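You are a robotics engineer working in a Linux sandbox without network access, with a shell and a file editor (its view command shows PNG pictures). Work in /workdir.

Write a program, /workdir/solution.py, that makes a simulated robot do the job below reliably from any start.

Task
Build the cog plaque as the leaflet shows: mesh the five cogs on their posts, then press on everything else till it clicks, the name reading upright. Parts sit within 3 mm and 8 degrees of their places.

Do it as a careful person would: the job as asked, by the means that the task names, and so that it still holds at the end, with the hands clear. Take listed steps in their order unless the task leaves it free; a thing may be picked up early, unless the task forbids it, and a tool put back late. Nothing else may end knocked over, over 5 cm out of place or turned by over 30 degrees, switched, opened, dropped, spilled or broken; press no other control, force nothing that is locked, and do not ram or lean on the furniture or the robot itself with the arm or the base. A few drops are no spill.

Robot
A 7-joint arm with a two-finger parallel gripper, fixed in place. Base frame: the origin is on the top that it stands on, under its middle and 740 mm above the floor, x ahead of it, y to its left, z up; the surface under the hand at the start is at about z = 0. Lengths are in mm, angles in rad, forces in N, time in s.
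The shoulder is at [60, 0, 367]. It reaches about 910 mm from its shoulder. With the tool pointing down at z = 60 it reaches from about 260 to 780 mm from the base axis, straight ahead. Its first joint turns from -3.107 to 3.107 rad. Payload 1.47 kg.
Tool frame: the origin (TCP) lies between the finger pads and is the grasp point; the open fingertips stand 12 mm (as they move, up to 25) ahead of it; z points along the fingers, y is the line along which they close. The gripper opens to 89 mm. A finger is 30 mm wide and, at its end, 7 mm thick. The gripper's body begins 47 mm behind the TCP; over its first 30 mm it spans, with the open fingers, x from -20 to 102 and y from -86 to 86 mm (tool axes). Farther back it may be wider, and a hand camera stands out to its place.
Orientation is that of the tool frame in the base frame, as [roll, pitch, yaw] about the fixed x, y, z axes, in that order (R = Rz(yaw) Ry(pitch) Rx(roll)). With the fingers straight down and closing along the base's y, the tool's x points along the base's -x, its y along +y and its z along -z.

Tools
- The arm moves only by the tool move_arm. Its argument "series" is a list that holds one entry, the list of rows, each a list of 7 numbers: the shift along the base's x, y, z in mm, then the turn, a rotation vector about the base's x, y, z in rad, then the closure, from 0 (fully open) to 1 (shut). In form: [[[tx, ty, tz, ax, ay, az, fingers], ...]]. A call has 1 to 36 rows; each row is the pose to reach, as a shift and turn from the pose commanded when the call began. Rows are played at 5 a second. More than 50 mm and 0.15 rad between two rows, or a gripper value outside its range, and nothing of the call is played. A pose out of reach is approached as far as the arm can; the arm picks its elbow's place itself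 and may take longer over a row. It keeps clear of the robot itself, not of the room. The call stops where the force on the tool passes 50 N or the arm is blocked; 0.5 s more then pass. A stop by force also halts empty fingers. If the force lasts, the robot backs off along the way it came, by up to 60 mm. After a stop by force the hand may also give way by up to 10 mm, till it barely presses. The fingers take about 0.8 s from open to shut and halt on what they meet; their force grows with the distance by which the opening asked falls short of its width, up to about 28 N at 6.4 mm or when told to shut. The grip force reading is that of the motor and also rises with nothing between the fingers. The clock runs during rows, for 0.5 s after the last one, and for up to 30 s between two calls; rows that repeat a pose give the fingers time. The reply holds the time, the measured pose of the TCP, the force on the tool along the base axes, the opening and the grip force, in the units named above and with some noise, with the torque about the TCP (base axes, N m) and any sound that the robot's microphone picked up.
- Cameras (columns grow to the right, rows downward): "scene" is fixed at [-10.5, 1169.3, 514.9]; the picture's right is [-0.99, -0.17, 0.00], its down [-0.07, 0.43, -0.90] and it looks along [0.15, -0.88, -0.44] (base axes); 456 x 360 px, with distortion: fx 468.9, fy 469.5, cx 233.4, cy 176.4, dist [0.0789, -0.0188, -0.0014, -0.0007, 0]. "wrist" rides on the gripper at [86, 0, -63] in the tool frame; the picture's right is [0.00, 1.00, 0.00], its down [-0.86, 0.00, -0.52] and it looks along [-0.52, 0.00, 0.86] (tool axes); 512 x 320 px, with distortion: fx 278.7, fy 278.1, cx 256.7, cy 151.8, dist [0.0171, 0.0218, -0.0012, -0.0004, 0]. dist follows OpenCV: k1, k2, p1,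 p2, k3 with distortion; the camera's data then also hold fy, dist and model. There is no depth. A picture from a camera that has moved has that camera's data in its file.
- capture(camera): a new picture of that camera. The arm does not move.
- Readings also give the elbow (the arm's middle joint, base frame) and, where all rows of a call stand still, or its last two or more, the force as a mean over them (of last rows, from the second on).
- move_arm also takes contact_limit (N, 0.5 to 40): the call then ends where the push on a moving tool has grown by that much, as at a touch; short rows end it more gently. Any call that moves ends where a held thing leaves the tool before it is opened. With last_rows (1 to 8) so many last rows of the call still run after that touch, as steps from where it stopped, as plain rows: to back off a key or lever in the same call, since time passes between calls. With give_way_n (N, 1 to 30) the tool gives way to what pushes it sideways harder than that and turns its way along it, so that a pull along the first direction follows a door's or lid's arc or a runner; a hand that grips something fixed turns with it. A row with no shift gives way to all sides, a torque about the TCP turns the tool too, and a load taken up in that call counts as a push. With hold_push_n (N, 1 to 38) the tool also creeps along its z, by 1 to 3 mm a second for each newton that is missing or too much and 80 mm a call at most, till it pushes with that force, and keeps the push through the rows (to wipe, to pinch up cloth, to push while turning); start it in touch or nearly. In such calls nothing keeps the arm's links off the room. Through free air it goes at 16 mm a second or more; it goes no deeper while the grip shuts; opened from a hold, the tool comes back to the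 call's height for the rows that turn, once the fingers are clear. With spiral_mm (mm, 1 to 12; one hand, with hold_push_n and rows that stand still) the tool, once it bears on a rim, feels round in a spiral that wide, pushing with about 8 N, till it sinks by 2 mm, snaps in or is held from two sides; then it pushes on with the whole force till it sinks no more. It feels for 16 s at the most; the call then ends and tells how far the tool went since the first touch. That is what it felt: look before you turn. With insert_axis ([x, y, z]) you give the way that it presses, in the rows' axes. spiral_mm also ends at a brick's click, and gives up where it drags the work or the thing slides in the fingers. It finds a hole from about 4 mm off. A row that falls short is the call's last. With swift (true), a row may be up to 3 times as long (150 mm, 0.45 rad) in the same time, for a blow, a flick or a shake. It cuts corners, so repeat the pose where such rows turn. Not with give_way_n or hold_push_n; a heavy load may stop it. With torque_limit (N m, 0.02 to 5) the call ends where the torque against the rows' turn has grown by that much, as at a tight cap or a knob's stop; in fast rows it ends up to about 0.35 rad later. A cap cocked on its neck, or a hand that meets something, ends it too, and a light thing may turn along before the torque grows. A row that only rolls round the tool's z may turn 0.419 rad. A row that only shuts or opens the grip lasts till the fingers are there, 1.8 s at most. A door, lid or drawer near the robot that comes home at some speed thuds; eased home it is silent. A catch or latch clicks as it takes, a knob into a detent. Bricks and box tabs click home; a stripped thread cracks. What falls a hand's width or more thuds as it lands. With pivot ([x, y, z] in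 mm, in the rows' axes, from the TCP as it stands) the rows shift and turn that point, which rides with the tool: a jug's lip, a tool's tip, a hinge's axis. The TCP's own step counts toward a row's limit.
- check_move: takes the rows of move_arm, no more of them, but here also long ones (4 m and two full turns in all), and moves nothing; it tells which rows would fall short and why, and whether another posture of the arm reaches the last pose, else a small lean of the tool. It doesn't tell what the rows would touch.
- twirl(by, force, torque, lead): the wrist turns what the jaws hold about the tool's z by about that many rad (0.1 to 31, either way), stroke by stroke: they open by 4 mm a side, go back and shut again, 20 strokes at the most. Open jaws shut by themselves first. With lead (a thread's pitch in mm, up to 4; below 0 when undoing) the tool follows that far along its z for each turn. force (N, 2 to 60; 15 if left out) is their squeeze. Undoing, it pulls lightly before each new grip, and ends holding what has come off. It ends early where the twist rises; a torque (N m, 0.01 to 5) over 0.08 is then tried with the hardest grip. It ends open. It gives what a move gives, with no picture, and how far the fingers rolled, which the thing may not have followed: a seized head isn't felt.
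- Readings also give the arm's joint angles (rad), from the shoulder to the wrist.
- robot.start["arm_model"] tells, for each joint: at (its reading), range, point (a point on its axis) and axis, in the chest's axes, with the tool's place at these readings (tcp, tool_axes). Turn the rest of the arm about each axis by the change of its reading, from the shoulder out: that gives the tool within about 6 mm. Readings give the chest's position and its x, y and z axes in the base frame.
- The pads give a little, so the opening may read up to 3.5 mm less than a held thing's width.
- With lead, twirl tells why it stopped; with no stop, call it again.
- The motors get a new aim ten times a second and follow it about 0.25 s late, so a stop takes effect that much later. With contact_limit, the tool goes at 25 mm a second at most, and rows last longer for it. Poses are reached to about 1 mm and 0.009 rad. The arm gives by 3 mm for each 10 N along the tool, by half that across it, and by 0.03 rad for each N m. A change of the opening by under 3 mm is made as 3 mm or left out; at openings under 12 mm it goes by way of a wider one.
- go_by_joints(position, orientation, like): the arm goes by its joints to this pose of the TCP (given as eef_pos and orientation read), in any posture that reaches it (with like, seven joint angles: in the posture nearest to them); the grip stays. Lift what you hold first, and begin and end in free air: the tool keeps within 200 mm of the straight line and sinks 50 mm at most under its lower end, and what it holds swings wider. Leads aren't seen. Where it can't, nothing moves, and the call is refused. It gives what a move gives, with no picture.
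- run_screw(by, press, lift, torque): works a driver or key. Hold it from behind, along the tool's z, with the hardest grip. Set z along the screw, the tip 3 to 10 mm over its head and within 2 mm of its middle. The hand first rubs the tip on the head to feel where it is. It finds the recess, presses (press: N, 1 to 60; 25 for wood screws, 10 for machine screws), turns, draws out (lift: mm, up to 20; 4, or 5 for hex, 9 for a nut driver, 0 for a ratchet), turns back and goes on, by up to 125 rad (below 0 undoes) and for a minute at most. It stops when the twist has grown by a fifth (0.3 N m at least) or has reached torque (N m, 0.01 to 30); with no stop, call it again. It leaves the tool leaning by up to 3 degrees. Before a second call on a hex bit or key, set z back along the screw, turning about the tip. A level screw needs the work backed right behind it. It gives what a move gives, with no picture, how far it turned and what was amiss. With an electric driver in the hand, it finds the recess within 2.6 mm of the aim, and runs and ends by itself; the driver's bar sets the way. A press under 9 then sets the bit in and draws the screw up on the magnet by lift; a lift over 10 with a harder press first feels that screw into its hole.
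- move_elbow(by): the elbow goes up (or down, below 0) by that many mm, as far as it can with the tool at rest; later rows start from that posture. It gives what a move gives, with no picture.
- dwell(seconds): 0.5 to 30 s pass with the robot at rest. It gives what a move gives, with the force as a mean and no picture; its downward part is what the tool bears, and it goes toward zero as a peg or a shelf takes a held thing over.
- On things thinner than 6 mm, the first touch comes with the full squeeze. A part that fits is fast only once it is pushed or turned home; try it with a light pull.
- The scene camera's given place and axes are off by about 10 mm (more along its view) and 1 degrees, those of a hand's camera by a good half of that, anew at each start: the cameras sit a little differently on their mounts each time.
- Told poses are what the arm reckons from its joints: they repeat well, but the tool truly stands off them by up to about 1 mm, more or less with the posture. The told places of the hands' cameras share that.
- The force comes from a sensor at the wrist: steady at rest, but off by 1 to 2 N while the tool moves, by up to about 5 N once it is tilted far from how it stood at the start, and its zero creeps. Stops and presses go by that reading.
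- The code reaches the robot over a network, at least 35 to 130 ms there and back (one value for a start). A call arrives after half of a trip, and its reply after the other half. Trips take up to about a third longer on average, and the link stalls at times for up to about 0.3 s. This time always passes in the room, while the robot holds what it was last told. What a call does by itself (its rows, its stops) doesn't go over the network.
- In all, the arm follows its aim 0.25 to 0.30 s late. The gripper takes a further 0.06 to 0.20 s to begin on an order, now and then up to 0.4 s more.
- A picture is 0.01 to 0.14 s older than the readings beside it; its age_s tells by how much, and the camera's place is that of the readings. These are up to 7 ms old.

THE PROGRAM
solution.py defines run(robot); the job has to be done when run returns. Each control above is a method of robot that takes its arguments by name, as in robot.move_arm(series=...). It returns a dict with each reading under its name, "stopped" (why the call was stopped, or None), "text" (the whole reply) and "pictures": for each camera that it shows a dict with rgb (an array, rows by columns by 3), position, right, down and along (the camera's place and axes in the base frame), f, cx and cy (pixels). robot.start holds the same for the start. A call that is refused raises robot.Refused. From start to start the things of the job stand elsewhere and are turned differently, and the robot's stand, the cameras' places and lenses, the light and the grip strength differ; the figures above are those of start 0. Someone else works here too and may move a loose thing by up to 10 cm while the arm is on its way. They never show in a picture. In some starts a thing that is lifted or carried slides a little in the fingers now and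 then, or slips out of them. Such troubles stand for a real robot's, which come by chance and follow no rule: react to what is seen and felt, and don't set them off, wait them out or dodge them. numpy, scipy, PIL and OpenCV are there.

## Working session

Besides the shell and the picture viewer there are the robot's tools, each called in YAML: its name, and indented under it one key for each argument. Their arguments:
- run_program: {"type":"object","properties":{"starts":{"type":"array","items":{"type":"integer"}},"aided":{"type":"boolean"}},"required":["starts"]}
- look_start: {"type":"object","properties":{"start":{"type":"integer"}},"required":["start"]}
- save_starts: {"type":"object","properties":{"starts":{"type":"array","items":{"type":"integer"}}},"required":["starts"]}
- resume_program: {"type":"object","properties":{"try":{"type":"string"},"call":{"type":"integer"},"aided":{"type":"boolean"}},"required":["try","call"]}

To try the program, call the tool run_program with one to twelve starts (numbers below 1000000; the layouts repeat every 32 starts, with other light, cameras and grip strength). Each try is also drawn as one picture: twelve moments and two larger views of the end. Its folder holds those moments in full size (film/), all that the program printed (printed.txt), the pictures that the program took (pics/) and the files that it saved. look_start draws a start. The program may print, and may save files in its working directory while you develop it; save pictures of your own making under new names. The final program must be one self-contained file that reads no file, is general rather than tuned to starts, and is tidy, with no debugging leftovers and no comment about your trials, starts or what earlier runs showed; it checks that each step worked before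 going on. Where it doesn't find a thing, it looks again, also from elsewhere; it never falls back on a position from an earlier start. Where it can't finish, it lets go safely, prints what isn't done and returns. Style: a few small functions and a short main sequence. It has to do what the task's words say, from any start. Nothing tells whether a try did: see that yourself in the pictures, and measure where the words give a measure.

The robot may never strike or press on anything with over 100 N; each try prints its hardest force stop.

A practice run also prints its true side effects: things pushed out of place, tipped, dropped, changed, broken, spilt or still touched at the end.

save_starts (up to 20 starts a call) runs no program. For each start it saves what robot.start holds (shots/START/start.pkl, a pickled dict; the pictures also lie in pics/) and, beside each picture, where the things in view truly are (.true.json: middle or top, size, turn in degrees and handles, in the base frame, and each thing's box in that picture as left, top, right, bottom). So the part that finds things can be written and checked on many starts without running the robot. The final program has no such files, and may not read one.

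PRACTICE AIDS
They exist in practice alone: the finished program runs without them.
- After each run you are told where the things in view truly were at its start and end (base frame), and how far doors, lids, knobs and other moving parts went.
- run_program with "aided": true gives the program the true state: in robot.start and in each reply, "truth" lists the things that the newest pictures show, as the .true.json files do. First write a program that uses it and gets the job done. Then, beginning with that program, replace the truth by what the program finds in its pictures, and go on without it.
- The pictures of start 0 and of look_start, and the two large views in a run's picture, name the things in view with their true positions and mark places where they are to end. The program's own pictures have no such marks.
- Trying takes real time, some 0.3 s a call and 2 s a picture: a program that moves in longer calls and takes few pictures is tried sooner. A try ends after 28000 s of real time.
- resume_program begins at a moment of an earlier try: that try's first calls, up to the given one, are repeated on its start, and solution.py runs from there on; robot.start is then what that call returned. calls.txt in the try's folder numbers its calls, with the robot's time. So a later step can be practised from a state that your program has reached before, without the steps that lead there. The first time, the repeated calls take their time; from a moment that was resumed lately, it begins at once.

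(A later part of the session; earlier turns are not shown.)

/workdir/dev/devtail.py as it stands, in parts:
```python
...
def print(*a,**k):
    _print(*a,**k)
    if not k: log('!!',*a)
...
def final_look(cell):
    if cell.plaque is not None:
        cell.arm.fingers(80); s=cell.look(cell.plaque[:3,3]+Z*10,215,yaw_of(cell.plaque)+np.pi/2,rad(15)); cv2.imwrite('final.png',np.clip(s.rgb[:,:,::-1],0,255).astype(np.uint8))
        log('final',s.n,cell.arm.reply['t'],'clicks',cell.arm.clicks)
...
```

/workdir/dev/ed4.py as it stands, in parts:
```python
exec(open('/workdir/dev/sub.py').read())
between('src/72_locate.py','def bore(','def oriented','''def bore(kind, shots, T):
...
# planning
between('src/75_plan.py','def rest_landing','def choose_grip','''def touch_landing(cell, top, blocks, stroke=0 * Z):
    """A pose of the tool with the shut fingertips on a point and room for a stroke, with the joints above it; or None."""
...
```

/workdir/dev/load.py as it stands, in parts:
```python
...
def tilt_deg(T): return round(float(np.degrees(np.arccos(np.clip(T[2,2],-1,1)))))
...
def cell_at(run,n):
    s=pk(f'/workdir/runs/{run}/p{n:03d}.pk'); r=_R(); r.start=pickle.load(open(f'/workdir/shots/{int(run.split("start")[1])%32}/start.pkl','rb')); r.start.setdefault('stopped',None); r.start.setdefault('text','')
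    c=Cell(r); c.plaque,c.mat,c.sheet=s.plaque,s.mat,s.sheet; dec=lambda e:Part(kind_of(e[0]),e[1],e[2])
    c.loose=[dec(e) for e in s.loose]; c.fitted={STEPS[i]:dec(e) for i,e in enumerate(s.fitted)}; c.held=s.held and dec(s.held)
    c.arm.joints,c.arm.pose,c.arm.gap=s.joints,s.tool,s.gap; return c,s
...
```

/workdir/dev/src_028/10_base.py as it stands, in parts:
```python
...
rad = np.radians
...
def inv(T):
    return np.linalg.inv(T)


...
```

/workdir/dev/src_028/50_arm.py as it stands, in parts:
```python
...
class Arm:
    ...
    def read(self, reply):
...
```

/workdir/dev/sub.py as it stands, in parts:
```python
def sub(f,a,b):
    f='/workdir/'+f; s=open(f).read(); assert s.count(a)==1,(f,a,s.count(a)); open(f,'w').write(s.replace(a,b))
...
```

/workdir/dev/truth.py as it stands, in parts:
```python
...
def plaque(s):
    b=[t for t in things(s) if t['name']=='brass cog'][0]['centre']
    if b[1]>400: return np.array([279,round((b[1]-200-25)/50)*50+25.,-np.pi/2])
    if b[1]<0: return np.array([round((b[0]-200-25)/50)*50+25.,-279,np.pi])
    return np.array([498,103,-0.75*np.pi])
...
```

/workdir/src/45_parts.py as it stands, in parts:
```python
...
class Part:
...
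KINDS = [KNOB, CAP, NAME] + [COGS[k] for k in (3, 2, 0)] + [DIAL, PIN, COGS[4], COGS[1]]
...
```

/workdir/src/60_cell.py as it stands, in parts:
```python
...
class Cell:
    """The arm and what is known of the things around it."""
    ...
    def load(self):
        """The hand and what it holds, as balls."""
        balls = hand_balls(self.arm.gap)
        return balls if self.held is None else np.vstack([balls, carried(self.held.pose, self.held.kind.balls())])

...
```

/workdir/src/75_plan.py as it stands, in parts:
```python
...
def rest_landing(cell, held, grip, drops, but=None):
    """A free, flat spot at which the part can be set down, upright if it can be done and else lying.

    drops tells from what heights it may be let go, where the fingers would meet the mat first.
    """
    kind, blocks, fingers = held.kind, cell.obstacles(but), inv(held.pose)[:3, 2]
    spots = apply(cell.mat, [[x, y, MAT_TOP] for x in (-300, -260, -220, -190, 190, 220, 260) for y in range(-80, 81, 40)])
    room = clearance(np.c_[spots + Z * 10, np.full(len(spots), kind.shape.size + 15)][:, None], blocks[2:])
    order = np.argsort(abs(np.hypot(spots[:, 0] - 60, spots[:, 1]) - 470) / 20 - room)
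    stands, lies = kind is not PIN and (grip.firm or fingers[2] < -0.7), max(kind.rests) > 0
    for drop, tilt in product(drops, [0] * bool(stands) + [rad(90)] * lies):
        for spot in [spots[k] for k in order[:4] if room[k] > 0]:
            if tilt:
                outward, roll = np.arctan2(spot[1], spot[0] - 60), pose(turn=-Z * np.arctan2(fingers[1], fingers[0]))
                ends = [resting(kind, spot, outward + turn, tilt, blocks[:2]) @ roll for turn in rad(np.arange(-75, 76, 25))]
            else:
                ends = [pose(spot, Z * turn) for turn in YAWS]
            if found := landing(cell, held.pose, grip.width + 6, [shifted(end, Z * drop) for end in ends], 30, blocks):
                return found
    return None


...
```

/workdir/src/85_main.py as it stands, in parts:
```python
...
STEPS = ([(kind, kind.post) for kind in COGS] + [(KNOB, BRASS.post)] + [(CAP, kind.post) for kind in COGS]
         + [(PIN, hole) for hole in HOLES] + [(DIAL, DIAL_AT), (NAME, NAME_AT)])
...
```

```bash
cd /workdir; cat src/47_fit.py src/70_find.py src/72_locate.py; cat dev/h5.py; cat dev/load.py; cat dev/devtail.py
```

```text
# ---------------------------------------------------------------- seeing parts

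def ramp(value, width):
    return np.clip(0.5 + value / width, 0, 1)


def likeness(rgb, colour):
    """How much each pixel has a colour, from 0 to 1."""
    level = np.log(blur(rgb, 0.7) + 8)
    red, blue = level[..., 0] - level[..., 1], level[..., 2] - level[..., 1]
    depth = np.hypot(red, blue)
    if colour is GREY:
        return blur(ramp(red + 1.3 * blue + 0.08, 0.36) * ramp(0.27 - depth, 0.1) * ramp(rgb.mean(2) - 15, 16), 0.8)
    hue, tolerance, least, most = colour
    off = np.degrees(abs(wrap(np.arctan2(blue, red) - rad(hue))))
    return ramp(tolerance - off, 12) * ramp(depth - least, 0.5 * least) * ramp(most - depth, 0.3)


def layers(shot, kind):
    """A picture's brightness in three colours, and its likeness to a kind's colour."""
    if kind.colour not in shot.layers:
        both = np.dstack([np.sqrt(blur(shot.rgb, 0.7) + 6), likeness(shot.rgb, kind.colour)])
        shot.layers[kind.colour] = both.astype(np.float32)
    return shot.layers[kind.colour]


class Outline:
    """The edges that a part at a pose has in a picture."""

    def __init__(self, kind, shot, T):
        points, across, step, free = kind.shape.edges(apply(inv(T), shot.eye), kind.shape.size / 18)
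        points, across = apply(T, points), across @ T[:3, :3].T
        pixels = shot.project(points)
        shift = shot.project(points + across) - pixels
        seen = shot.sees(pixels)
        self.share, self.image = seen.mean(), layers(shot, kind)
        self.points, self.pixels, self.step, self.free = points[seen], pixels[seen], step[seen, None], free[seen]
        self.ways, self.across = unit(shift[seen]), across[seen] * np.linalg.norm(shift[seen], axis=1)[:, None]

    def beside(self, offsets):
        return sample(self.image, self.pixels[:, None] + self.ways[:, None] * offsets[:, None])

    def evidence(self, offsets):
        """How like each edge the picture is, so many pixels across it."""
        drop = self.beside(offsets - 0.9) - self.beside(offsets + 0.9)
        strength = np.linalg.norm(drop[..., :3], axis=2)
        return strength / (strength + 1.5) + 0.8 * self.step * drop[..., 3]


def agreement(kind, shots, T):
    """How well some pictures show a part at a pose: edges in their places and not beside them, its colour not around it."""
    scores = np.zeros(len(shots))
    for k, shot in enumerate(shots):
        edges = Outline(kind, shot, T)
        if edges.share > 0.1:
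            like = edges.evidence(np.array([0, -3.0, 3.0]))
            spill = edges.beside(np.array([2.0, 3.5]) / shot.grain(T[:3, 3]))[..., 3].mean(1) * edges.free * (kind.colour is not GREY)
            scores[k] = (like[:, 0] - 0.5 * like[:, 1:].mean(1) - 0.6 * spill).mean() * min(1, edges.share / 0.6)
    return scores.mean()


def refine(kind, shots, guess, spread, reach=4.0, axes=np.eye(6), start=None):
    """The pose near a guess at which a part's edges meet those in some pictures.

    spread tells how far off the guess may be, along and about the given axes; reach how far to look for edges.
    """
    centre = pose(kind.shape.middle)
    prior = axes @ np.diag(1 / np.square(spread)) @ axes.T
    home, T = guess @ centre, (guess if start is None else start) @ centre
    for width in np.r_[np.geomspace(reach, 0.7, 7), 0.5, 0.5]:
        normal, pull = prior.copy(), prior @ np.r_[home[:3, 3] - T[:3, 3], turn_of(home @ inv(T))]
        for shot in shots:
            edges = Outline(kind, shot, T @ inv(centre))
            if edges.share > 0.1:
                window = max(width / shot.grain(T[:3, 3]), 1.0)
                offsets = np.linspace(-2.2, 2.2, 2 * int(3 * window) + 5) * window
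                belief = np.exp(7 * edges.evidence(offsets) - 0.5 * (offsets / window) ** 2)
                belief /= belief.sum(1, keepdims=True)
                mean = belief @ offsets
                weight = 0.15 / (belief @ offsets ** 2 - 0.75 * mean ** 2 + 0.2)
                J = np.c_[edges.across, np.cross(edges.points - T[:3, 3], edges.across)]
                normal += J.T @ (J * weight[:, None])
                pull += J.T @ (weight * mean * 1.3)
        move = np.linalg.solve(normal, pull)
        T = pose(T[:3, 3] + move[:3], move[3:]) @ pose(-T[:3, 3]) @ T
    return T @ inv(centre)


def ground(points, blocks):
    """The height of what lies under some points."""
    heights = np.full(len(points), -100.0)
    for block in blocks:
        level = np.c_[points[:, :2], np.full(len(points), block.pose[2, 3])]
        heights = np.maximum(heights, np.where(block.distance(level) < 0, block.pose[2, 3] + block.half[2], -100))
    return heights


def laid(kind, T, floor):
    """A pose, lowered onto the floor under its middle. A pin can only stand upright in a hole."""
    level = ground(apply(T, [kind.shape.middle]), floor)[0] - PIN_SHANK * (kind is PIN and T[2, 2] > 0.9)
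    return shifted(T, Z * (level - apply(T, kind.shape.points)[:, 2].min()))


def resting(kind, at, yaw, tilt, floor):
    """A part's pose when it lies this way on the floor, with its middle over a place."""
    return laid(kind, pose([at[0], at[1], 0], Z * yaw) @ pose(turn=Y * tilt) @ pose(-kind.shape.middle), floor)


def leanings(kind, T, floor):
    """Other poses, near a level one, in which a part may lie on or across an edge of the floor."""
    middle = apply(T, kind.shape.middle)
    points = apply(T, kind.shape.skin) - middle
    levels = ground(middle + 1.3 * points, floor)
    if np.ptp(levels) < 1:
        return []
    downhill = unit((levels.mean() - levels) @ points * [1, 1, 0])
    turns = np.array([pose(turn=np.cross(Z, downhill) * angle) for angle in rad(np.arange(0, 38, 2))])
    turned, found = points @ turns[:, :3, :3].swapaxes(1, 2), [T]
    for at in (middle - 2.5 * downhill, middle + 2.5 * downhill):
        heights = (ground((at + turned).reshape(-1, 3), floor).reshape(len(turns), -1) - turned[..., 2]).max(1)
        for k in np.flatnonzero(heights[:-1] == ndimage.minimum_filter1d(heights, 7)[:-1])[:2]:
            option = pose([at[0], at[1], heights[k]]) @ turns[k] @ pose(-middle) @ T
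            if all(abs(option[2, 3] - other[2, 3]) > 2 or np.linalg.norm(option[:3, 2] - other[:3, 2]) > 0.1 for other in found):
                found.append(option)
    return found[1:]


def slid(T, kind, shot, spot):
    """A part's pose, moved sideways onto the line from the camera to a spot."""
    middle, ray = apply(T, kind.shape.middle), spot - shot.eye
    return shifted(T, shot.eye + ray * (middle[2] - shot.eye[2]) / ray[2] - middle)


def recognise(kind, shots, spot, floor, hints=()):
    """The best score and pose for a part that the first of some pictures shows at a spot, or that is near a hinted pose."""
    guesses = list(hints)
    for tilt in rad(kind.rests):
        period = np.pi if kind is NAME else 2 * np.pi / max(kind.teeth, 1)
        turns = 4 if kind.teeth else 8 if kind is NAME else 12 if 0.1 < tilt < 3 else 1
        long_way = 11 * X if kind is NAME else 11 * Z if kind is KNOB and tilt else None
        for yaw in np.arange(turns) * period / turns:
            T = slid(resting(kind, spot, yaw, tilt, floor), kind, shots[0], spot)
            guesses += [T] + ([] if long_way is None else [T @ pose(long_way), T @ pose(-long_way)])
            guesses += [] if tilt or kind is PIN else [slid(other, kind, shots[0], spot) for other in leanings(kind, T, floor)]
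    fits = [refine(kind, shots, guess, [8, 8, 2.5, 0.12, 0.12, 0.4]) for guess in guesses]
    return max(((agreement(kind, shots, T), T) for T in fits), key=lambda both: both[0])


def sightings(shot, plane, half, kind, step=1.5):
    """Spots on a plane at which a picture may show a part of a kind: by its colour, its teeth or its round rim."""
    rgb, valid = shot.flatten(plane, half, step)
    radius, maps = kind.shape.radii.max(), []
    if kind is not DIAL:
        tint = (likeness(rgb, kind.colour) * valid).astype(np.float32)
        faint = {GREY: 0.06, PURPLE: 0.04}.get(kind.colour, 0.1)
        maps.append((blur(tint, 0.5 * radius / step) - blur(tint, 1.5 * radius / step), faint))
    if kind.teeth or kind is DIAL:
        grey = np.sqrt(blur(rgb.mean(2), 0.6) + 6)
        slope = cv2.Sobel(grey, cv2.CV_32F, 1, 0) + 1j * cv2.Sobel(grey, cv2.CV_32F, 0, 1)
        grain = slope ** 2 / (abs(slope) ** 2 + 6) * valid
        cells = np.arange(-28, 29) * step
        around = cells + 1j * cells[:, None]
        ring = np.exp(-0.5 * ((abs(around) - radius + (3 if kind.teeth else 1)) / 1.8) ** 2)
        ring = ring / ring.sum() * np.exp(2j * np.angle(around)) * (-1 if kind.teeth else 1)
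        maps.append((sum(cv2.filter2D(part(grain).astype(np.float32), -1, part(ring)) for part in (np.real, np.imag)), 0.13))
    for score, least in maps:
        rows, columns = np.nonzero((score == ndimage.maximum_filter(score, int(2 * radius / step))) & (score > least) & valid)
        for k in np.argsort(-score[rows, columns])[:kind.count + 3]:
            yield apply(plane, [*((np.array([columns[k], rows[k]]) - np.array(score.shape[::-1]) // 2) * step), 0])

# ---------------------------------------------------------------- finding things

SPOTS = [(-30, -170), (-250, -170), (-330, -30), (-260, 90), (40, 90), (250, 100), (400, 100), (380, -40), (220, -60)]
OTHER_SPOTS = [(0, 0), (-150, 130), (-380, 120), (-450, -120), (-300, -300), (-80, -280), (200, -150), (480, -100), (500, 150),
               (300, 260), (150, 130)]


def facing_away(plaque):
    """The plaque's outline fits both ways round; the robot stands on the reader's side."""
    return plaque @ pose(turn=Z * np.pi * (inv(plaque)[1, 3] > 0))


def get_bearings(cell):
    """Find the plaque, calibrate the hand's camera on it, and find the leaflet."""
    arm = cell.arm
    cell.lay_out(facing_away(find_plaque(Shot(arm.robot.start["pictures"]["scene"]), (150, 0, PLAQUE_TOP), 750, 5)[0]))
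    arm.fingers(14)
    shot = cell.look(apply(cell.plaque, [0, -40, 0]), 350, yaw_of(cell.plaque) + np.pi / 2)
    plaque, score = find_plaque(shot, cell.plaque[:3, 3], 330, 2.5)
    if score < 0.5:
        raise Trouble("the plaque is not found")
    cell.lay_out(facing_away(plaque))
    ahead = yaw_of(cell.plaque) + np.pi / 2
    arm.fingers(FULL_GAP)
    shots = [cell.look(plaque[:3, 3], distance, ahead + rad(turn), rad(slant), aside)
             for distance, turn, slant, aside in ((230, 0, 0, 75), (230, 0, 0, -75), (200, 0, 31, 0),
                                                  (220, 90, 25, 0), (220, -90, 25, 0), (210, -160, 31, 0))]
    arm.mount, plaque = calibrate(shots, cell.plaque)
    cell.lay_out(plaque)
    paper = np.vstack([shot.flatten(plaque @ pose([-70, -45, 0]), (18, 20), 2)[0].reshape(-1, 3) for shot in shots])
    cell.white = (PAPER / np.median(paper / paper[:, 1:2], axis=0)).astype(np.float32)
    for x, turn in ((0, -160), (60, -120), (-60, 0)):
        shot = cell.look(apply(cell.mat, [x, 145, 20]), 400, ahead + rad(turn), rad(25), masked=False)
        sheet, score = find_sheet(shot, cell.mat)
        if score > 0.62:
            cell.sheet = sheet
            break


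def search(cell, shot, kind, around, half):
    """The parts of a kind that a picture shows near a point, other than the known ones, as (score, part)."""
    shot = copy(shot)
    shot.hidden = shot.hidden.copy()
    alike = [block for part in cell.placed() if part.kind.colour == kind.colour for block in part.kind.blocks(part.pose)]
    hide(shot, [block.skin() for block in alike + cell.posts()], 2)
    others, found = [part for part in cell.loose if part.kind is not kind], []
    for spot in sightings(shot, pose([around[0], around[1], cell.mat[2, 3] + 13]), (half, half), kind):
        if not any(part.covers(spot, 2) for part in others):
            score, T = recognise(kind, [shot], spot, cell.floor())
            part = Part(kind, T)
            if score > 0.75 * kind.least and not any(other.covers(part.middle, 4) for other in others + cell.placed()):
                found.append((score, part))
    return found


def take_in(cell, shots):
    """Add the best sightings in some pictures to the loose parts, for each kind of which too few are known."""
    for kind in KINDS:
        def lacking():
            return sum(part.kind is kind for part in [*cell.loose, *cell.fitted.values()]) < kind.count

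        found = []
        for shot in shots if lacking() else []:
            ahead = shot.pose[:3, 2]
            found += search(cell, shot, kind, shot.eye - ahead * shot.eye[2] / ahead[2], 300)
        for _, part in sorted(found, key=lambda both: -both[0]):
            if lacking() and not any(other.kind is kind and other.covers(part.middle, 6) for other in cell.loose):
                cell.loose.append(part)


def survey(cell, spots=SPOTS, yaw=None):
    """Look over some spots of the mat's frame for the loose parts."""
    cell.arm.fingers(14)
    shots = []
    for x, y in spots:
        with suppress(Trouble):
            shots.append(cell.look(apply(cell.mat, [x, y, 10]), 320, yaw))
    take_in(cell, shots)


def face(shots, T, points):
    """The brightness that some pictures show at points of a part: one array for each picture, NaN where hidden."""
    pixels = [shot.project(apply(T, points)) for shot in shots]
    return np.array([np.where(shot.sees(at), np.log(sample(shot.rgb, at).mean(2) + 10), np.nan) for shot, at in zip(shots, pixels)])


def rays(angles, radii, height, aside=0.0):
    return heading(angles)[:, None] * radii[:, None] + heading(angles + np.pi / 2)[:, None] * aside + Z * height


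def long_hand(shots, T):
    """The turn about the dial's axis that brings its y along the long hand: at an hour mark, 113 degrees before the short one."""
    angles = rad(np.arange(360))
    hands, marks = (np.nanmean(face(shots, T, rays(angles, np.arange(low, high, 0.5), 10)), axis=(0, 2))
                    for low, high in ((4, 8.6), (11, 13.1)))
    hands, marks = (np.nan_to_num(np.nanmedian(light) - light) for light in (hands, marks))
    hands, marks = (dark - ndimage.median_filter(dark, 61, mode="wrap") for dark in (hands, marks))
    hands = ndimage.gaussian_filter1d(hands, 5, mode="wrap")
    hand = angles[np.argmax(np.minimum(hands, np.roll(hands, 113)))]
    return hand + wrap(np.angle(marks @ np.exp(12j * angles)) / 12 - hand, np.pi / 6) - np.pi / 2


def underline(shots, T):
    """The turn about the name plate's axis that brings the even, bright bar under the name."""
    lines = np.stack(np.broadcast_arrays(np.linspace(-19, 19, 39), np.array([-7, 7.0])[:, None], 10.0), -1)
    below, above = np.nanmean(np.nanpercentile(face(shots, T, lines), 30, axis=2), axis=0)
    return np.pi * (above > below)


def crank_peg(shots, T):
    """The turn about the brass cog's axis that brings its x to the peg: on a spoke in line with a tooth, and uneven along it."""
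    angles, radii = np.arange(BRASS.teeth) * 2 * np.pi / BRASS.teeth, np.arange(17, 26.6, 0.5)
    spokes = (angles[:11, None] + np.arange(6) * np.pi / 3).ravel()
< truncated lines 285-325 >
...3, 2]) else 0.03
            fit = refine(kind, shots, guess, [3, 3, 0.1 + 20 * slack, slack, slack, 0.2], 2.5)
            fits.append((agreement(kind, shots, fit) - slack, fit))
    log("bedded", [(round(float(score), 2), tilt_deg(fit)) for score, fit in fits])
    return max(fits, key=lambda both: both[0])[1]


def top_view(cell, spot):
    return cell.look(spot, 175, np.arctan2(spot[1], spot[0] - 60), rad(12))


def side_views(cell, spot):
    """Slanting pictures of a spot, from one side of where the hand is and then from the other."""
    yaw, turn = yaw_of(cell.arm.pose), np.copysign(1.2, cell.arm.joints[6])
    return (cell.look(spot, 160, yaw + side, rad(42)) for side in (turn, -turn))


def spot_again(cell, part, shot):
    """The best sighting in a picture of a part that was last seen about there; None if there is none."""
    kind = part.kind
    score, T = recognise(kind, [shot], part.middle, cell.floor(), [part.pose])
    found = [(score, Part(kind, T))] if score > 0.75 * kind.least else []
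    if score < kind.least + 0.1:
        found += search(cell, shot, kind, part.middle, 130)
    found = [(score - np.linalg.norm(seen.middle - part.middle) / 150, seen) for score, seen in found
             if not any(other.covers(seen.middle, 4) for other in cell.loose)]
    return max(found, key=lambda both: both[0])[1] if found else None


def examine(cell, part):
    """Measure a loose part from two sides. Returns whether it is still about there; if not, it is forgotten."""
    kind = part.kind
    above = top_view(cell, part.middle)
    cell.loose.remove(part)
    seen = spot_again(cell, part, above)
    for beside in side_views(cell, seen.middle) if seen else ():
        shots = [above, beside]
        T = recognise(kind, shots, seen.middle, cell.floor(), [seen.pose])[1]
        log("examine", above.n, [round(agreement(kind, [shot], T), 2) for shot in shots], "tilt", tilt_deg(T))
        if min(agreement(kind, [shot], T) for shot in shots) > 0.7 * kind.least:
            if kind in (KNOB, CAP):
                ends = (T[:2, 2], -T[:2, 2]) if kind is KNOB else ()
                T = foot_first(kind, shots + [cell.look(seen.middle, 160, np.arctan2(y, x), rad(45)) for x, y in ends], T)
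            T = refine(kind, shots, T, [3, 3, 3, 0.15, 0.15, 0.2], 1.5)
            part.pose = oriented(kind, shots, bedded(kind, shots, T, cell.floor()))
            cell.loose.append(part)
            return True
    return False


def locate(cell, kind):
    """A loose part of a kind, freshly measured, or None. One on the plaque comes first, a troublesome or lying one last."""
    def order(part):
        return part.setbacks - part.pose[2, 2] / 3 - 3 * (abs(apply(inv(cell.plaque), part.middle)[:2]) < PLAQUE_HALF).all()

    lost = []
    for looked in range(4):
        if looked == 3:
            cell.loose = []
            survey(cell, OTHER_SPOTS, yaw_of(cell.mat) + 1)
        if looked:
            survey(cell, lost if looked == 1 else SPOTS)
        for part in sorted((part for part in cell.loose if part.kind is kind), key=order):
            if examine(cell, part):
                return part
            lost.append(apply(inv(cell.mat), part.middle)[:2])
            if order(part) < -1:
                break
    return None


def read_turn(cell, part):
    """Measure how far a fitted part that can spin is turned from the leaflet's picture."""
    kind, T = part.kind, cell.plaque @ part.pose
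    shots = [top_view(cell, T[:3, 3]), next(side_views(cell, T[:3, 3]))]
    fits = [refine(kind, shots, T @ pose(turn=Z * turn), [1, 1, 0.5, 0.005, 0.005, 0.2], 2) for turn in (0, -0.1, 0.1)]
    T = oriented(kind, shots, max(fits, key=lambda fit: agreement(kind, shots, fit)))
    log("crank" if kind is BRASS else "hands", shots[0].n, v6(inv(cell.plaque) @ T), err(kind, T))
    part.pose = pose(part.pose[:3, 3], Z * yaw_of(inv(cell.plaque) @ T))
    return yaw_of(part.pose)


def plaque_is_steady(cell, shot):
    """Whether a picture shows some of the plaque's marks, and shows them where they are thought to be."""
    places, pixels = find_marks(shot, cell.plaque, 3)
    points = apply(cell.plaque, places)
    off = np.linalg.norm(shot.project(points) - pixels, axis=1) * [shot.grain(point) for point in points]
    log("marks", off)
    return len(off) >= 2 and np.median(off) < 1.9


def find_plaque_again(cell):
    for turn in rad([90, 0, 180]):
        shot = cell.look(cell.plaque[:3, 3], 260, yaw_of(cell.plaque) + turn)
        seen = fit_plaque(shot, cell.plaque)
        if seen is None:
            seen = fit_plaque(shot, facing_away(find_plaque(shot, cell.plaque[:3, 3], 300, 2)[0]), (5, 4, 2))
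        if seen is not None:
            log("plaque again", v6(inv(cell.plaque) @ seen))
            cell.plaque = shifted(seen, Z * (cell.plaque[2, 3] - seen[2, 3]))
            return
    raise Trouble("the plaque is not seen")
exec(open('/workdir/dev/load.py').read())
def tilt_tool(T): return round(np.degrees(np.arccos(-T[2,2])))
class Stop(Exception): pass
def tryit(run,n,kind,place,fix=None):
    c,s=cell_at(run,n); part=[p for p in c.loose if p.kind is kind][-1]; t0=time.process_time()
    if fix: part.pose=fix(part.pose,c)
    c.fitted.pop((kind,place),None)
    f=choose_grip(c,part,seat_for(c,kind,place))
    if f:
        g,j,d=f; T=part.pose@g.pose; held=Part(kind,inv(g.pose)); end,_=rest_landing(c,held,g,DROPS,part)
        print(run,n,part.middle,tilt_deg(part.pose),'firm',g.firm,'direct',d,np.degrees(g.key),round(g.width,1),round(g.cost,1),'lean',tilt_tool(T),'end tilt',tilt_deg(end),'drop',round(end[2,3]-laid(kind,end,c.floor())[2,3],1),'lean',tilt_tool(end@g.pose),f'{time.process_time()-t0:.1f}s')
    else:
        def tr(T,j): print('   drag at',apply(inv(c.plaque),T[:3,3]),tilt_tool(T)); raise Stop
        c.arm.fingers=lambda g:None; c.travel=tr
        print(run,n,'no grip',apply(inv(c.plaque),part.middle),tilt_deg(part.pose),f'{time.process_time()-t0:.1f}s')
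        try: drag(c,part)
        except (Stop,Trouble) as e: print('  ',e,f'{time.process_time()-t0:.1f}s')
L=open('/workdir/runs/029_start61/log.txt').read().split('\n'); ex=[int(l.split()[1]) for i,l in enumerate(L) if l.startswith('examine') and 'cannot be' in L[i+2]]
print(ex[:4])
for n in ex[1:3]: tryit('029_start61',n,PIN,HOLES[3])
tryit('029_start88',89,CAP,COGS[4].post)
tryit('029_start88',136,PIN,HOLES[2])
tryit('029_start88',138,PIN,HOLES[2])
tryit('029_start88',76,CAP,COGS[4].post,lambda P,c:resting(CAP,P[:3,3],1,rad(123),c.floor()))
import os
os.environ["OMP_NUM_THREADS"]="1"; os.environ["OPENBLAS_NUM_THREADS"]="1"
import glob,pickle,json,time,sys
def log(*a): print(*a)
def err(*a): return ''
def tilt_deg(T): return round(float(np.degrees(np.arccos(np.clip(T[2,2],-1,1)))))
for _f in sorted(glob.glob('/workdir/src/[0-8]*.py')): exec(compile(open(_f).read(),_f,'exec'))
np.set_printoptions(precision=2, suppress=True, linewidth=170)
def pkl(f,cam='wrist',mount=np.eye(4)): return Shot(pickle.load(open(f,'rb'))['pictures'][cam],mount)
def png(f,mount=np.eye(4)):
    d=json.load(open(f[:-4]+'.json')); d['rgb']=cv2.imread(f)[:,:,::-1]; return Shot(d,mount)
def save(f,im): cv2.imwrite('/workdir/pics/'+f,np.clip(im,0,255).astype(np.uint8)[...,::-1] if im.ndim==3 else np.clip(im,0,255).astype(np.uint8))
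def tile(ims,cols):
    h=max(i.shape[0] for i in ims); w=max(i.shape[1] for i in ims)
    ims=[cv2.copyMakeBorder(np.clip(i,0,255).astype(np.uint8),0,h-i.shape[0],0,w-i.shape[1],0) for i in ims]
    while len(ims)%cols: ims.append(np.zeros_like(ims[0]))
    return np.vstack([np.hstack(ims[i:i+cols]) for i in range(0,len(ims),cols)])
def v6(T): return np.r_[T[:3,3],np.degrees(turn_of(T))]
def tool_of(rep): 
    T=np.eye(4); T[:3,:3]=Rotation.from_euler('xyz',rep['orientation']).as_matrix(); T[:3,3]=rep['eef_pos']; return T
def gridded(im,half,step,every=5,lab=10):
    im=np.ascontiguousarray(np.clip(im[::-1],0,255).astype(np.uint8)); h,w=im.shape[:2]
    for x in range(-int(half[0]//every)*every,int(half[0])+1,every):
        for y in range(-int(half[1]//every)*every,int(half[1])+1,every):
            u,v=int(round(w//2+x/step)),int(round(h//2-y/step)); cv2.circle(im,(u,v),1 if x and y else 2,(0,255,0),-1)
            if x%lab==0 and y==0: cv2.putText(im,str(x),(u-8,10),0,.35,(255,255,0))
            if y%lab==0 and x==0: cv2.putText(im,str(y),(0,v+3),0,.35,(255,255,0))
    return im
def pk(f):
    d,T,g=pickle.load(open(f,'rb')); s=Shot.__new__(Shot); s.__dict__.update(d); s.tool=T; s.gap=g; return s
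def pk(f):
    d,T,g=pickle.load(open(f,'rb')); s=Shot.__new__(Shot); s.__dict__.update(d); s.tool=T; s.gap=g
    s.rgb=(s.rgb*d.get('white',1)).astype(np.float32); s.name=f; return s
_pk=pk
def pk(f,mount=None):
    s=_pk(f); s.layers={}; s.n=int(f[-6:-3])
    if mount is not None: s.remount(mount)
    return s
def kind_of(name):
    for k in KINDS:
        if k.name in name: return k
def overlay(s,kind,T,zoom=3,size=200,txt=''):
    u,v=s.project(apply(T,kind.shape.middle)); z=zoom
    M=np.float32([[z,0,size/2-z*u],[0,z,size/2-z*v]]); im=np.clip(cv2.warpAffine(s.rgb,M,(size,size),flags=cv2.INTER_CUBIC),0,255).astype(np.uint8)
    p,a,st,_=kind.shape.edges(apply(inv(T),s.eye),1.0); px=(s.project(apply(T,p))-[u,v])*z+size/2
    for (x,y),k in zip(px,st):
        if 0<=x<size-1 and 0<=y<size-1: im[int(round(y)),int(round(x))]=(0,255,0) if k else (255,255,0)
    cv2.putText(im,txt,(2,10),0,.38,(255,255,255)); return im
def tilt_of(T): return np.degrees(np.arccos(np.clip(T[2,2],-1,1)))
def facing(s,c,half,step,every=2):
    d=unit(s.eye-c); x=unit(np.cross(Z,d)); T=np.eye(4); T[:3,:3]=np.c_[x,np.cross(d,x),d]; T[:3,3]=c
    print('elev',np.degrees(np.arcsin(d[2])),'cos',np.hypot(*d[:2])); return gridded(s.flatten(T,half,step)[0],half,step,every,10)
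def upright(s,c,half,step,every=2):
    d=unit((s.eye-c)*[1,1,0]); x=unit(np.cross(Z,d)); T=np.eye(4); T[:3,:3]=np.c_[x,Z,d]; T[:3,3]=c
    return gridded(s.flatten(T,half,step)[0],half,step,every,10)
class _R: pass
def cell_at(run,n):
    s=pk(f'/workdir/runs/{run}/p{n:03d}.pk'); r=_R(); r.start=pickle.load(open(f'/workdir/shots/{int(run.split("start")[1])%32}/start.pkl','rb')); r.start.setdefault('stopped',None); r.start.setdefault('text','')
    c=Cell(r); c.plaque,c.mat,c.sheet=s.plaque,s.mat,s.sheet; dec=lambda e:Part(kind_of(e[0]),e[1],e[2])
    c.loose=[dec(e) for e in s.loose]; c.fitted={STEPS[i]:dec(e) for i,e in enumerate(s.fitted)}; c.held=s.held and dec(s.held)
    c.arm.joints,c.arm.pose,c.arm.gap=s.joints,s.tool,s.gap; return c,s
def show_route(c,goal):
    start=c.arm.joints; ch=c.arm.chain; print('start',start,ch.forward(start)[0][0][:3,3])
    for stop in c.route(goal):
        count=int(abs(stop-start)[:6].max()/1.3)+1
        for q in np.linspace(start,stop,count+1)[1:]: print('   ',q,ch.forward(q)[0][0][:3,3],ch.forward(q)[0][0][:3,2])
        start=stop
import os
DATA=[os.path.basename(os.path.dirname(f)) for f in sorted(glob.glob('/workdir/runs/02[0-3]*/data.pk'))]
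def data(run): return pickle.load(open(f'/workdir/runs/{run}/data.pk','rb'))
def shot_of(run,n):
    s=pk(f'/workdir/runs/{run}/p{n:03d}.pk'); s.told[:3,3]=apply(s.tool,CAMERA[:3,3]); return s
def pmap(f,items):
    import multiprocessing as mp
    cv2.setNumThreads(1)
    with mp.Pool(2) as p: return p.map(f,items,1)
CAL=pickle.load(open('/workdir/dev/cal.pk','rb'))
RUNS=[r for r in DATA if data(r).get('survey')]
def layout(run): return int(run.split('start')[1])%32
def truths(run):
    import truth as tr
    out=[t for t in data(run)['truth'] if kind_of(t['name']) and 'leaflet' not in t['name']]
    for t in tr.things(layout(run)):
        k=kind_of(t['name'])
        if k and sum(u['name']==t['name'] for u in out)<k.count and not any(u['name']==t['name'] and np.linalg.norm(np.subtract(u['centre'],t['centre']))<12 for u in out): out.append(t)
    return out
def data_cell(run):
    c,_=cell_at(run,data(run)['survey'][0]); c.arm.mount=CAL[run][0]; c.lay_out(CAL[run][1]); return c
def data_shot(c,run,n):
    s=shot_of(run,n); s.remount(c.arm.mount); s.hidden[:]=0; hide(s,finger_hulls(s.tool,s.gap)); hide(s,[b.skin() for b in c.screens()],3); s.n=n; return s

# ---- dev only
np.set_printoptions(precision=1, suppress=True, linewidth=200)
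_logf=open('log.txt','w')
def log(*a): print(*a,file=_logf,flush=True)
_print=print
def print(*a,**k):
    _print(*a,**k)
    if not k: log('!!',*a)
def v6(T): return np.r_[T[:3,3],np.degrees(turn_of(T))]
def tilt_deg(T): return round(float(np.degrees(np.arccos(np.clip(T[2,2],-1,1)))))
def say(a,tag=''):
    r=a.reply; extra=[l for l in r['text'].split('\n') if not l.startswith(('t:','eef','orient','contact_f','ft_t','finger_','joint','elbow','chest','mean f'))]
    log(tag,'t',r['t'],a.pose[:3,3],'F',a.force,'gap',a.gap,r['finger_force'],extra or '')
def keep(a,name,cam='wrist'):
    s=a.shot(cam); cv2.imwrite(name+'.png',s.rgb[:,:,::-1].astype(np.uint8)); return s
import pickle
_photo=Cell.photo
def _logged(self,*a):
    s=_photo(self,*a); _logged.n+=1
    d=dict(s.__dict__); d['rgb']=np.round(s.rgb/self.white).astype(np.uint8); d['white']=self.white
    d['plaque']=self.plaque; d['mat']=self.mat; d['sheet']=self.sheet; d['joints']=self.arm.joints; d['t']=self.arm.reply['t']; d['closure']=self.arm.closure
    enc=lambda p:(p.kind.name,p.pose,p.setbacks)
    d['loose']=[enc(p) for p in self.loose]; d['fitted']=[enc(p) for p in self.fitted.values()]; d['held']=self.held and enc(self.held)
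    d['truth']=TRUTH[0]
    pickle.dump((d,self.arm.pose,self.arm.gap),open(f'p{_logged.n:03d}.pk','wb')); s.n=_logged.n; return s
_logged.n=0
Cell.photo=_logged
_read=Arm.read
def _rd(self,reply):
    st=_read(self,reply)
    odd=[l for l in reply['text'].split('\n') if l.startswith('heard') and 'snap' not in l]
    if odd or st and not any(w in st for w in('it sank','as much as was asked')): log('?? t',reply['t'],self.pose[:3,3],'gap',self.gap,st,odd)
    return st
Arm.read=_rd
def final_look(cell):
    if cell.plaque is not None:
        cell.arm.fingers(80); s=cell.look(cell.plaque[:3,3]+Z*10,215,yaw_of(cell.plaque)+np.pi/2,rad(15)); cv2.imwrite('final.png',np.clip(s.rgb[:,:,::-1],0,255).astype(np.uint8))
        log('final',s.n,cell.arm.reply['t'],'clicks',cell.arm.clicks)
TRUTH=[[]]
class _Spy:
    def __init__(self,robot): self.r=robot
    def __getattr__(self,n): return getattr(self.r,n)
    def capture(self,**k):
        r=self.r.capture(**k); t=r.get('truth') or []; TRUTH[0]=t['things'] if isinstance(t,dict) else t; return r
_ai=Arm.__init__
def _ainit(self,robot): _ai(self,_Spy(robot))
Arm.__init__=_ainit
def err(kind,T):
    ts=[t for t in TRUTH[0] if kind.name in t['name']]
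    if not ts: return ''
    m=apply(T,kind.shape.middle); t=min(ts,key=lambda t:np.linalg.norm(m-t['centre']))
    return f"err {m-t['centre']} tilt {tilt_deg(T)}/{t['tilt']}"+(f" yaw {np.degrees(yaw_of(T)):.0f}/{t['yaw']:.0f}" if kind.teeth or kind in (DIAL,NAME) else '')
```

```bash
cd /workdir; ls dev | tr '\n' ' '; cat dev/mk.sh; grep -l resume dev/*.py dev/*.sh; sed -n 28,75p src/72_locate.py; grep -n "^==\|^!!" runs/029_start88/log.txt | sed -n 1,60p | cut -c1-150
```

```text
a1.py a2.py a3.py a4.py a5.py a6.py a7.py a8.py b1.py b2.py b3.py b4.py b5.py b6.py b7.py b8.py b9.py cal.pk cal0.pkl cal_all.py cal_old.pk cam0.py cp.pk cp_make.py cp_t.py cp_t2.py devtail.py e1.py e2.py e3.py e4.py e5.py e6.py e7.py e8.py e9.py ed1.py ed2.py ed3.py ed4.py ex.pk ex_all.py explib.py f1.py fin.py fits.pk g1.py g2.py h1.py h2.py h3.py h4.py h5.py h6.py h7.py h8.py keep_solution.py kn.pk kn_make.py kn_t.py kn_t2.py lint.py load.py mk.sh mkparts.py mont.py none.py or.pk or_lib.py or_make.py parts.pk plan_all.py plq.npy pr.sh sec.sh src_025 src_028 st0.txt sub.py sv.out sv.pk sv_all.py t1.py t10.py t11.py t12.py t13.py t14.py t15.py t2.py t3.py t4.py t5.py t6.py t7.py t8.py t9.py trk.py truth.py #!/bin/sh
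cd /workdir; cat src/[0-8]*.py dev/devtail.py dev/$1 > solution.py
    below, above = np.nanmean(np.nanpercentile(face(shots, T, lines), 30, axis=2), axis=0)
    return np.pi * (above > below)


def crank_peg(shots, T):
    """The turn about the brass cog's axis that brings its x to the peg: on a spoke in line with a tooth, and uneven along it."""
    angles, radii = np.arange(BRASS.teeth) * 2 * np.pi / BRASS.teeth, np.arange(17, 26.6, 0.5)
    spokes = (angles[:11, None] + np.arange(6) * np.pi / 3).ravel()
    on, left, right = (face(shots, T, rays(spokes, np.arange(13, 21.0), 5.5, aside)) for aside in (0, 3, -3))
    ridge = np.nanmean((on - np.maximum(left, right)).reshape(len(shots), 11, -1), axis=(0, 2))
    pair = np.argmax(np.nan_to_num(ridge, nan=-1)) + np.array([0, 11])
    along = np.concatenate([face(shots, T, rays(angles[pair], radii, 6, aside)) for aside in (-1.5, 0, 1.5)])
    uneven = np.nanmean(abs(np.diff(along[..., ::2], 2, axis=2)), axis=(0, 2))
    return angles[pair[np.argmax(np.nan_to_num(uneven))]]


def bore(kind, shots, T):
    """How much the picture that best faces a part's foot speaks for a dark bore in a smooth rim there, or against it."""
    shot = max(shots, key=lambda shot: unit(T[:3, 3] - shot.eye) @ T[:3, 2])
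    offsets = np.arange(-2, 2.1, 0.5)
    rings = rays(YAWS, np.r_[0.5, 1, 1.5, kind.slices[0][0] * np.array([0.54, 0.62, 0.7])], 0)
    middle, rim = np.split(np.array([face([shot], T, rings + [x, y, 0])[0] for x, y in product(offsets, offsets)]), 2, axis=2)
    contrast = np.percentile(rim.max(2), 10, axis=1) - middle.mean((1, 2))
    rough = np.median(abs(np.diff(rim, axis=1)), axis=(1, 2)) * (kind is CAP)
    return np.nan_to_num((contrast - 7 * rough).max() - 0.1) * (unit(T[:3, 3] - shot.eye) @ T[:3, 2] > 0.3)


def foot_first(kind, shots, T):
    """The pose of the knob or of a cap, turned end for end if its outline and its bore say so."""
    middle = pose(kind.shape.middle)
    ends = [refine(kind, shots, end, [3, 3, 3, 0.15, 0.15, 0.2], 2) for end in (T, T @ middle @ pose(turn=X * np.pi) @ inv(middle))]
    log("bore", [(round(float(bore(kind, shots, end)), 2), round(float(agreement(kind, shots, end)), 2)) for end in ends])
    return max(ends, key=lambda end: bore(kind, shots, end) + 1.4 * agreement(kind, shots, end))


def oriented(kind, shots, T):
    """A part's pose, turned to its print or its peg."""
    read = {DIAL: long_hand, NAME: underline, BRASS: crank_peg}.get(kind)
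    return T if read is None else T @ pose(turn=Z * read(shots, T))


def bedded(kind, shots, T, floor):
    """A part's pose, fitted anew to the way of resting on the floor that suits the pictures; as it is, if none does."""
    middle, tilt = apply(T, kind.shape.middle), np.arccos(np.clip(T[2, 2], -1, 1))
    fits = [(agreement(kind, shots, T) - 0.13, T)]
    for rest in (rest for rest in rad(kind.rests) if abs(rest - tilt) < rad(38)):
        level = laid(kind, pose(middle, unit(np.cross(Z, T[:3, 2])) * (rest - tilt)) @ pose(-middle) @ T, floor)
        for guess in [level] + leanings(kind, level, floor):
3:== brass cog (-67.5, 8.5) 76.9
13:== steel cog (-24.6, 33) 143.2
23:== copper cog (6.8, 5) 186.8
33:== teal cog (42.3, 31.8) 233.2
43:== iron cog (77.6, 9.3) 269.3
53:== crank knob (-67.5, 8.5) 307.7
70:== rose cap (-67.5, 8.5) 413.3
79:== rose cap (-24.6, 33) 455.7
86:!! Trying again: the move was stopped: the held thing left the tool; the commanded pose is now the measured one.
87:== rose cap (-24.6, 33) 480.6
92:!! Trying again: the rose cap is no longer where it was seen.
93:== rose cap (-24.6, 33) 500.9
102:== rose cap (6.8, 5) 540.7
111:== rose cap (42.3, 31.8) 576.7
117:!! Trying again: the fingers did not get round the rose cap.
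118:== rose cap (42.3, 31.8) 599.5
127:== rose cap (77.6, 9.3) 649.3
133:!! Trying again: the fingers did not get round the rose cap.
134:== rose cap (77.6, 9.3) 674.4
140:!! Trying again: the fingers did not get round the rose cap.
141:== rose cap (77.6, 9.3) 698.7
144:!! Trying again: the rose cap cannot be gripped.
145:== rose cap (77.6, 9.3) 707.6
151:!! Trying again: the fingers did not get round the rose cap.
152:== rose cap (77.6, 9.3) 762.6
158:!! Trying again: the fingers did not get round the rose cap.
159:== rose cap (77.6, 9.3) 786.5
165:!! Trying again: the fingers did not get round the rose cap.
166:== rose cap (77.6, 9.3) 811.2
172:!! Trying again: the fingers did not get round the rose cap.
173:== rose cap (77.6, 9.3) 836.7
179:!! Trying again: the fingers did not get round the rose cap.
180:== rose cap (77.6, 9.3) 861.8
183:!! Trying again: the rose cap cannot be gripped.
184:== rose cap (77.6, 9.3) 868.3
193:!! Trying again: the rose cap has slipped out.
194:!! The rose cap could not be fitted.
195:== pearl pin (-116, -70) 959.3
202:== pearl pin (-116, -70) 1005.8
215:== pearl pin (-116, 70) 1073.4
223:!! Trying again: the move was stopped: stopped in row 4: the held thing left the tool; the commanded pose is now the measured one.
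224:== pearl pin (-116, 70) 1114.6
235:== pearl pin (116, 70) 1186.2
240:!! Trying again: the pearl pin is no longer where it was seen.
241:== pearl pin (116, 70) 1225.9
244:!! Trying again: the pearl pin cannot be gripped.
245:== pearl pin (116, 70) 1235.4
250:!! Trying again: the pearl pin is no longer where it was seen.
251:== pearl pin (116, 70) 1302.1
254:!! Trying again: the pearl pin cannot be gripped.
255:== pearl pin (116, 70) 1310.7
260:!! Trying again: the pearl pin is no longer where it was seen.
261:== pearl pin (116, 70) 1374.0
264:!! Trying again: the pearl pin cannot be gripped.
265:== pearl pin (116, 70) 1381.9
271:!! Trying again: the pearl pin is no longer where it was seen.
272:== pearl pin (116, 70) 1448.8
275:!! Trying again: the pearl pin cannot be gripped.
276:== pearl pin (116, 70) 1456.6
281:!! Trying again: the pearl pin is no longer where it was seen.
```

```bash
cd /workdir; python3 - <<'E'
exec(open('dev/sub.py').read())
sub('src/75_plan.py',"[0] * bool(stands) + [rad(90)] * lies","rad([0] * bool(stands) + [90, 118] * lies)")
E
cat dev/sub.py; sed -i 's/^for n in ex\[1:3\].*$//' dev/h5.py; timeout 550 python3 dev/h5.py
```

```text
def sub(f,a,b):
    f='/workdir/'+f; s=open(f).read(); assert s.count(a)==1,(f,a,s.count(a)); open(f,'w').write(s.replace(a,b))
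def between(f,a,b,new):
    f='/workdir/'+f; s=open(f).read(); i=s.index(a); j=s.index(b,i) if b else len(s); open(f,'w').write(s[:i]+new+s[j:])
[107, 109, 111, 113]
029_start88 89 [674.2  256.13  15.5 ] 180 firm True direct False [ 179.99 -195.01] 22 -4.6 lean 0 end tilt 118 drop 12.0 lean 62 50.4s
029_start88 136 [582.62 -26.09   8.82] 176 firm True direct False [ 176.24 -111.15] 15 -3.0 lean 3 end tilt 118 drop 0.5 lean 58 6.6s
029_start88 138 [ 535.6 -167.1    7.7] 91 firm False direct False [ 45.   0. -11.] 21.3 1.7 lean 11 end tilt 90 drop 0.5 lean 7 16.3s
029_start88 76 [679.85 257.16  17.47] 123 firm True direct False [ 138.   -227.13] 22 -4.8 lean 15 end tilt 90 drop 0.5 lean 48 1.2s
```

```bash
cd /workdir; cat dev/none.py; head -5 runs/029_start88/calls.txt; wc -l runs/029_start88/calls.txt
cat > dev/mkres.py <<'E'
# usage: mkres.py run n 'code'
exec(open('/workdir/dev/load.py').read())
import base64,zlib
run_,n,code=sys.argv[1],int(sys.argv[2]),sys.argv[3]
c,s=cell_at(run_,n); st=c.arm.robot.start
mount=inv(s.told)@s.pose
state=dict(model=st['arm_model'],chest=st['chest position'],plaque=s.plaque.tolist(),mat=s.mat.tolist(),sheet=None if s.sheet is None else s.sheet.tolist(),mount=mount.tolist(),white=s.white.tolist(),closure=s.closure,
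  loose=[(e[0],e[1].tolist(),e[2]) for e in s.loose],fitted=[(e[0],e[1].tolist(),e[2]) for e in s.fitted])
open('/workdir/dev/res.py','w').write(f'''
STATE={json.loads(json.dumps(state,default=lambda a:a.tolist()))!r}
def run(robot):
    robot.start.setdefault("arm_model",STATE["model"]); robot.start.setdefault("chest position",STATE["chest"])
    cell=Cell(robot); A=np.array; kd=lambda n:[k for k in KINDS if k.name==n][0]
    cell.plaque,cell.mat=A(STATE["plaque"]),A(STATE["mat"]); cell.sheet=STATE["sheet"] and A(STATE["sheet"]); cell.arm.mount=A(STATE["mount"]); cell.white=A(STATE["white"],np.float32); cell.arm.closure=STATE["closure"]
    cell.loose=[Part(kd(n),A(T),s) for n,T,s in STATE["loose"]]
    for n,T,s in STATE["fitted"]:
        step=min((st for st in STEPS if st[0] is kd(n)),key=lambda st:np.linalg.norm(A(st[1])-A(T)[:2,3])); cell.fitted[step]=Part(kd(n),A(T))
    {code}
    final_look(cell)
''')
print('t',s.t,len(s.fitted),[(e[0],e[1][:3,3].round(),tilt_deg(e[1])) for e in s.loose])
E
python3 dev/mkres.py 029_start88 89 'install(cell,CAP,COGS[4].post)'; grep -n "examine 8[0-9]\|examine 9[0-2]" runs/029_start88/log.txt; sed -n 127,146p runs/029_start88/log.txt | cut -c1-200
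```

```text
1 2.1 s move_arm
2 7.9 s go_by_joints
3 9.0 s dwell
4 9.1 s capture
5 11.6 s move_arm
1454 runs/029_start88/calls.txt
t 741.1 10 [('name plate', array([263., -62.,   5.]), 3), ('dial', array([392., -55.,   7.]), 13), ('pearl pin', array([ 286., -223.,   10.]), 81), ('pearl pin', array([ 345., -141.,   11.]), 92), ('pearl pin', array([325., -41.,  11.]), 89), ('pearl pin', array([ 543., -162.,   10.]), 100), ('rose cap', array([674., 256.,  25.]), 180)]
128:examine 81 [np.float64(0.92), np.float64(0.45)] tilt 4
135:examine 84 [np.float64(0.98), np.float64(0.46)] tilt 4
142:examine 87 [np.float64(0.68), np.float64(0.71)] tilt 173
146:examine 89 [np.float64(0.95), np.float64(0.46)] tilt 5
153:examine 92 [np.float64(1.05), np.float64(0.5)] tilt 9
== rose cap (77.6, 9.3) 649.3
examine 81 [np.float64(0.92), np.float64(0.45)] tilt 4
bedded [(0.57, 4), (0.57, 0)]
at [675.  256.9  18.9] tilt 4 yaw 10.8 key [   0.  -240.6] [ 0.  0. 29.] 22 34 direct err [ 1.  -0.1  3.9] tilt 4/171
last look 83 0.55 [-1.8  0.8 -0. ] err [-0.8  0.6  3.9] tilt 4/171
short 1.0 shut t 671.6 [673.2 255.4  39.3] F [-0.1  0.2  0.6] gap 18.8 28.1 
!! Trying again: the fingers did not get round the rose cap.
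== rose cap (77.6, 9.3) 674.4
examine 84 [np.float64(0.98), np.float64(0.46)] tilt 4
bedded [(0.58, 5), (0.63, 0)]
at [673.6 255.6  15.7] tilt 0 yaw 11.7 key [   0.  -240.6] [-0.  0. 29.] 22 34 direct err [ 0.6 -1.4  0.7] tilt 0/171
last look 86 0.33 [-1.1  0.1  0.1] err [-0.4 -1.3  0.8] tilt 0/171
short 2.1 shut t 696.0 [673.3 255.7  37.4] F [-0.4 -0.3  1.1] gap 18.3 28.0 
!! Trying again: the fingers did not get round the rose cap.
== rose cap (77.6, 9.3) 698.7
examine 87 [np.float64(0.68), np.float64(0.71)] tilt 173
bedded [(0.56, 173), (0.57, 180)]
!! Trying again: the rose cap cannot be gripped.
== rose cap (77.6, 9.3) 707.6
examine 89 [np.float64(0.95), np.float64(0.46)] tilt 5
```

```bash
cd /workdir; grep -n " 74[01]\.[0-9] s" runs/029_start88/calls.txt; python3 dev/mkres.py 029_start88 89 'install(cell,CAP,COGS[4].post); p=locate(cell,PIN); log(p.middle); drag(cell,p); examine(cell,p); log(p.middle,tilt_deg(p.pose)); p=locate(cell,DIAL); log(p.middle); drag(cell,p); examine(cell,p); log(p.middle)'; sh dev/mk.sh res.py; python3 -m py_compile solution.py
```

```text
461:461 740.0 s go_by_joints
462:462 741.1 s dwell
463:463 741.2 s capture
t 741.1 10 [('name plate', array([263., -62.,   5.]), 3), ('dial', array([392., -55.,   7.]), 13), ('pearl pin', array([ 286., -223.,   10.]), 81), ('pearl pin', array([ 345., -141.,   11.]), 92), ('pearl pin', array([325., -41.,  11.]), 89), ('pearl pin', array([ 543., -162.,   10.]), 100), ('rose cap', array([674., 256.,  25.]), 180)]
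```

resume_program:
  try: "029_start88"
  call: 463
  aided: true

```text
start 88: the program ran to its end; ended at 1019 s after 140 calls; force stops 0; side effects: none; picture: runs/030_start88/film.png
truly, at the start (base frame, mm): brass cog middle [689.0, 195.0, 15.0], turned -135.0 degrees; steel cog middle [834.0, 302.0, 15.0], turned 72.0 degrees; copper cog middle [767.0, 258.0, 15.0], turned -89.0 degrees; teal cog middle [632.0, 254.0, 15.0], turned 158.0 degrees; iron cog middle [704.0, 324.0, 15.0], turned 155.0 degrees; pink rose cap middle [633.0, 362.0, 15.0], turned 93.0 degrees; pink rose cap middle [345.0, -11.0, 15.0], turned 140.0 degrees; pink rose cap middle [388.0, 230.0, 9.0], turned -34.0 degrees; pink rose cap middle [326.0, -245.0, 15.0], turned -36.0 degrees; pink rose cap middle [373.0, 177.0, 9.0], turned -65.0 degrees; pearl pin middle [536.0, -167.0, 8.0], turned 5.0 degrees; pearl pin middle [320.0, -52.0, 13.0], turned -123.0 degrees; pearl pin middle [353.0, -151.0, 13.0], turned -50.0 degrees; crank knob middle [296.0, -109.0, 12.0], turned 143.0 degrees; clock dial middle [392.0, -57.0, 11.0], turned -15.0 degrees; name plate middle [264.0, -62.0, 11.0], turned 123.0 degrees
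truly, at the end (base frame, mm): brass cog middle [550.0, 144.0, 33.0], turned -135.0 degrees; steel cog middle [538.0, 97.0, 33.0], turned 91.0 degrees; copper cog middle [496.0, 95.0, 33.0], turned 26.0 degrees; teal cog middle [490.0, 51.0, 33.0], turned 128.0 degrees; iron cog middle [449.0, 42.0, 33.0], turned 49.0 degrees; pink rose cap middle [449.0, 42.0, 51.0], turned 175.0 degrees; pink rose cap middle [489.0, 51.0, 51.0], turned 66.0 degrees; pink rose cap middle [537.0, 98.0, 51.0], turned 15.0 degrees; pink rose cap middle [550.0, 144.0, 51.0], turned 81.0 degrees; pink rose cap middle [497.0, 95.0, 51.0], turned -43.0 degrees; pearl pin middle [317.0, -50.0, 14.0], turned 149.0 degrees; pearl pin middle [356.0, -149.0, 14.0], turned 38.0 degrees; crank knob middle [534.0, 127.0, 48.0], turned 149.0 degrees; clock dial middle [391.0, -57.0, 11.0], turned -14.0 degrees; name plate middle [264.0, -62.0, 11.0], turned 123.0 degrees; slate plaque middle [497.0, 103.0, 27.0], turned -135.0 degrees
Trying again: there is no place to set the rose cap down.
Trying again: the move was stopped: the held thing left the tool; the commanded pose is now the measured one.
```

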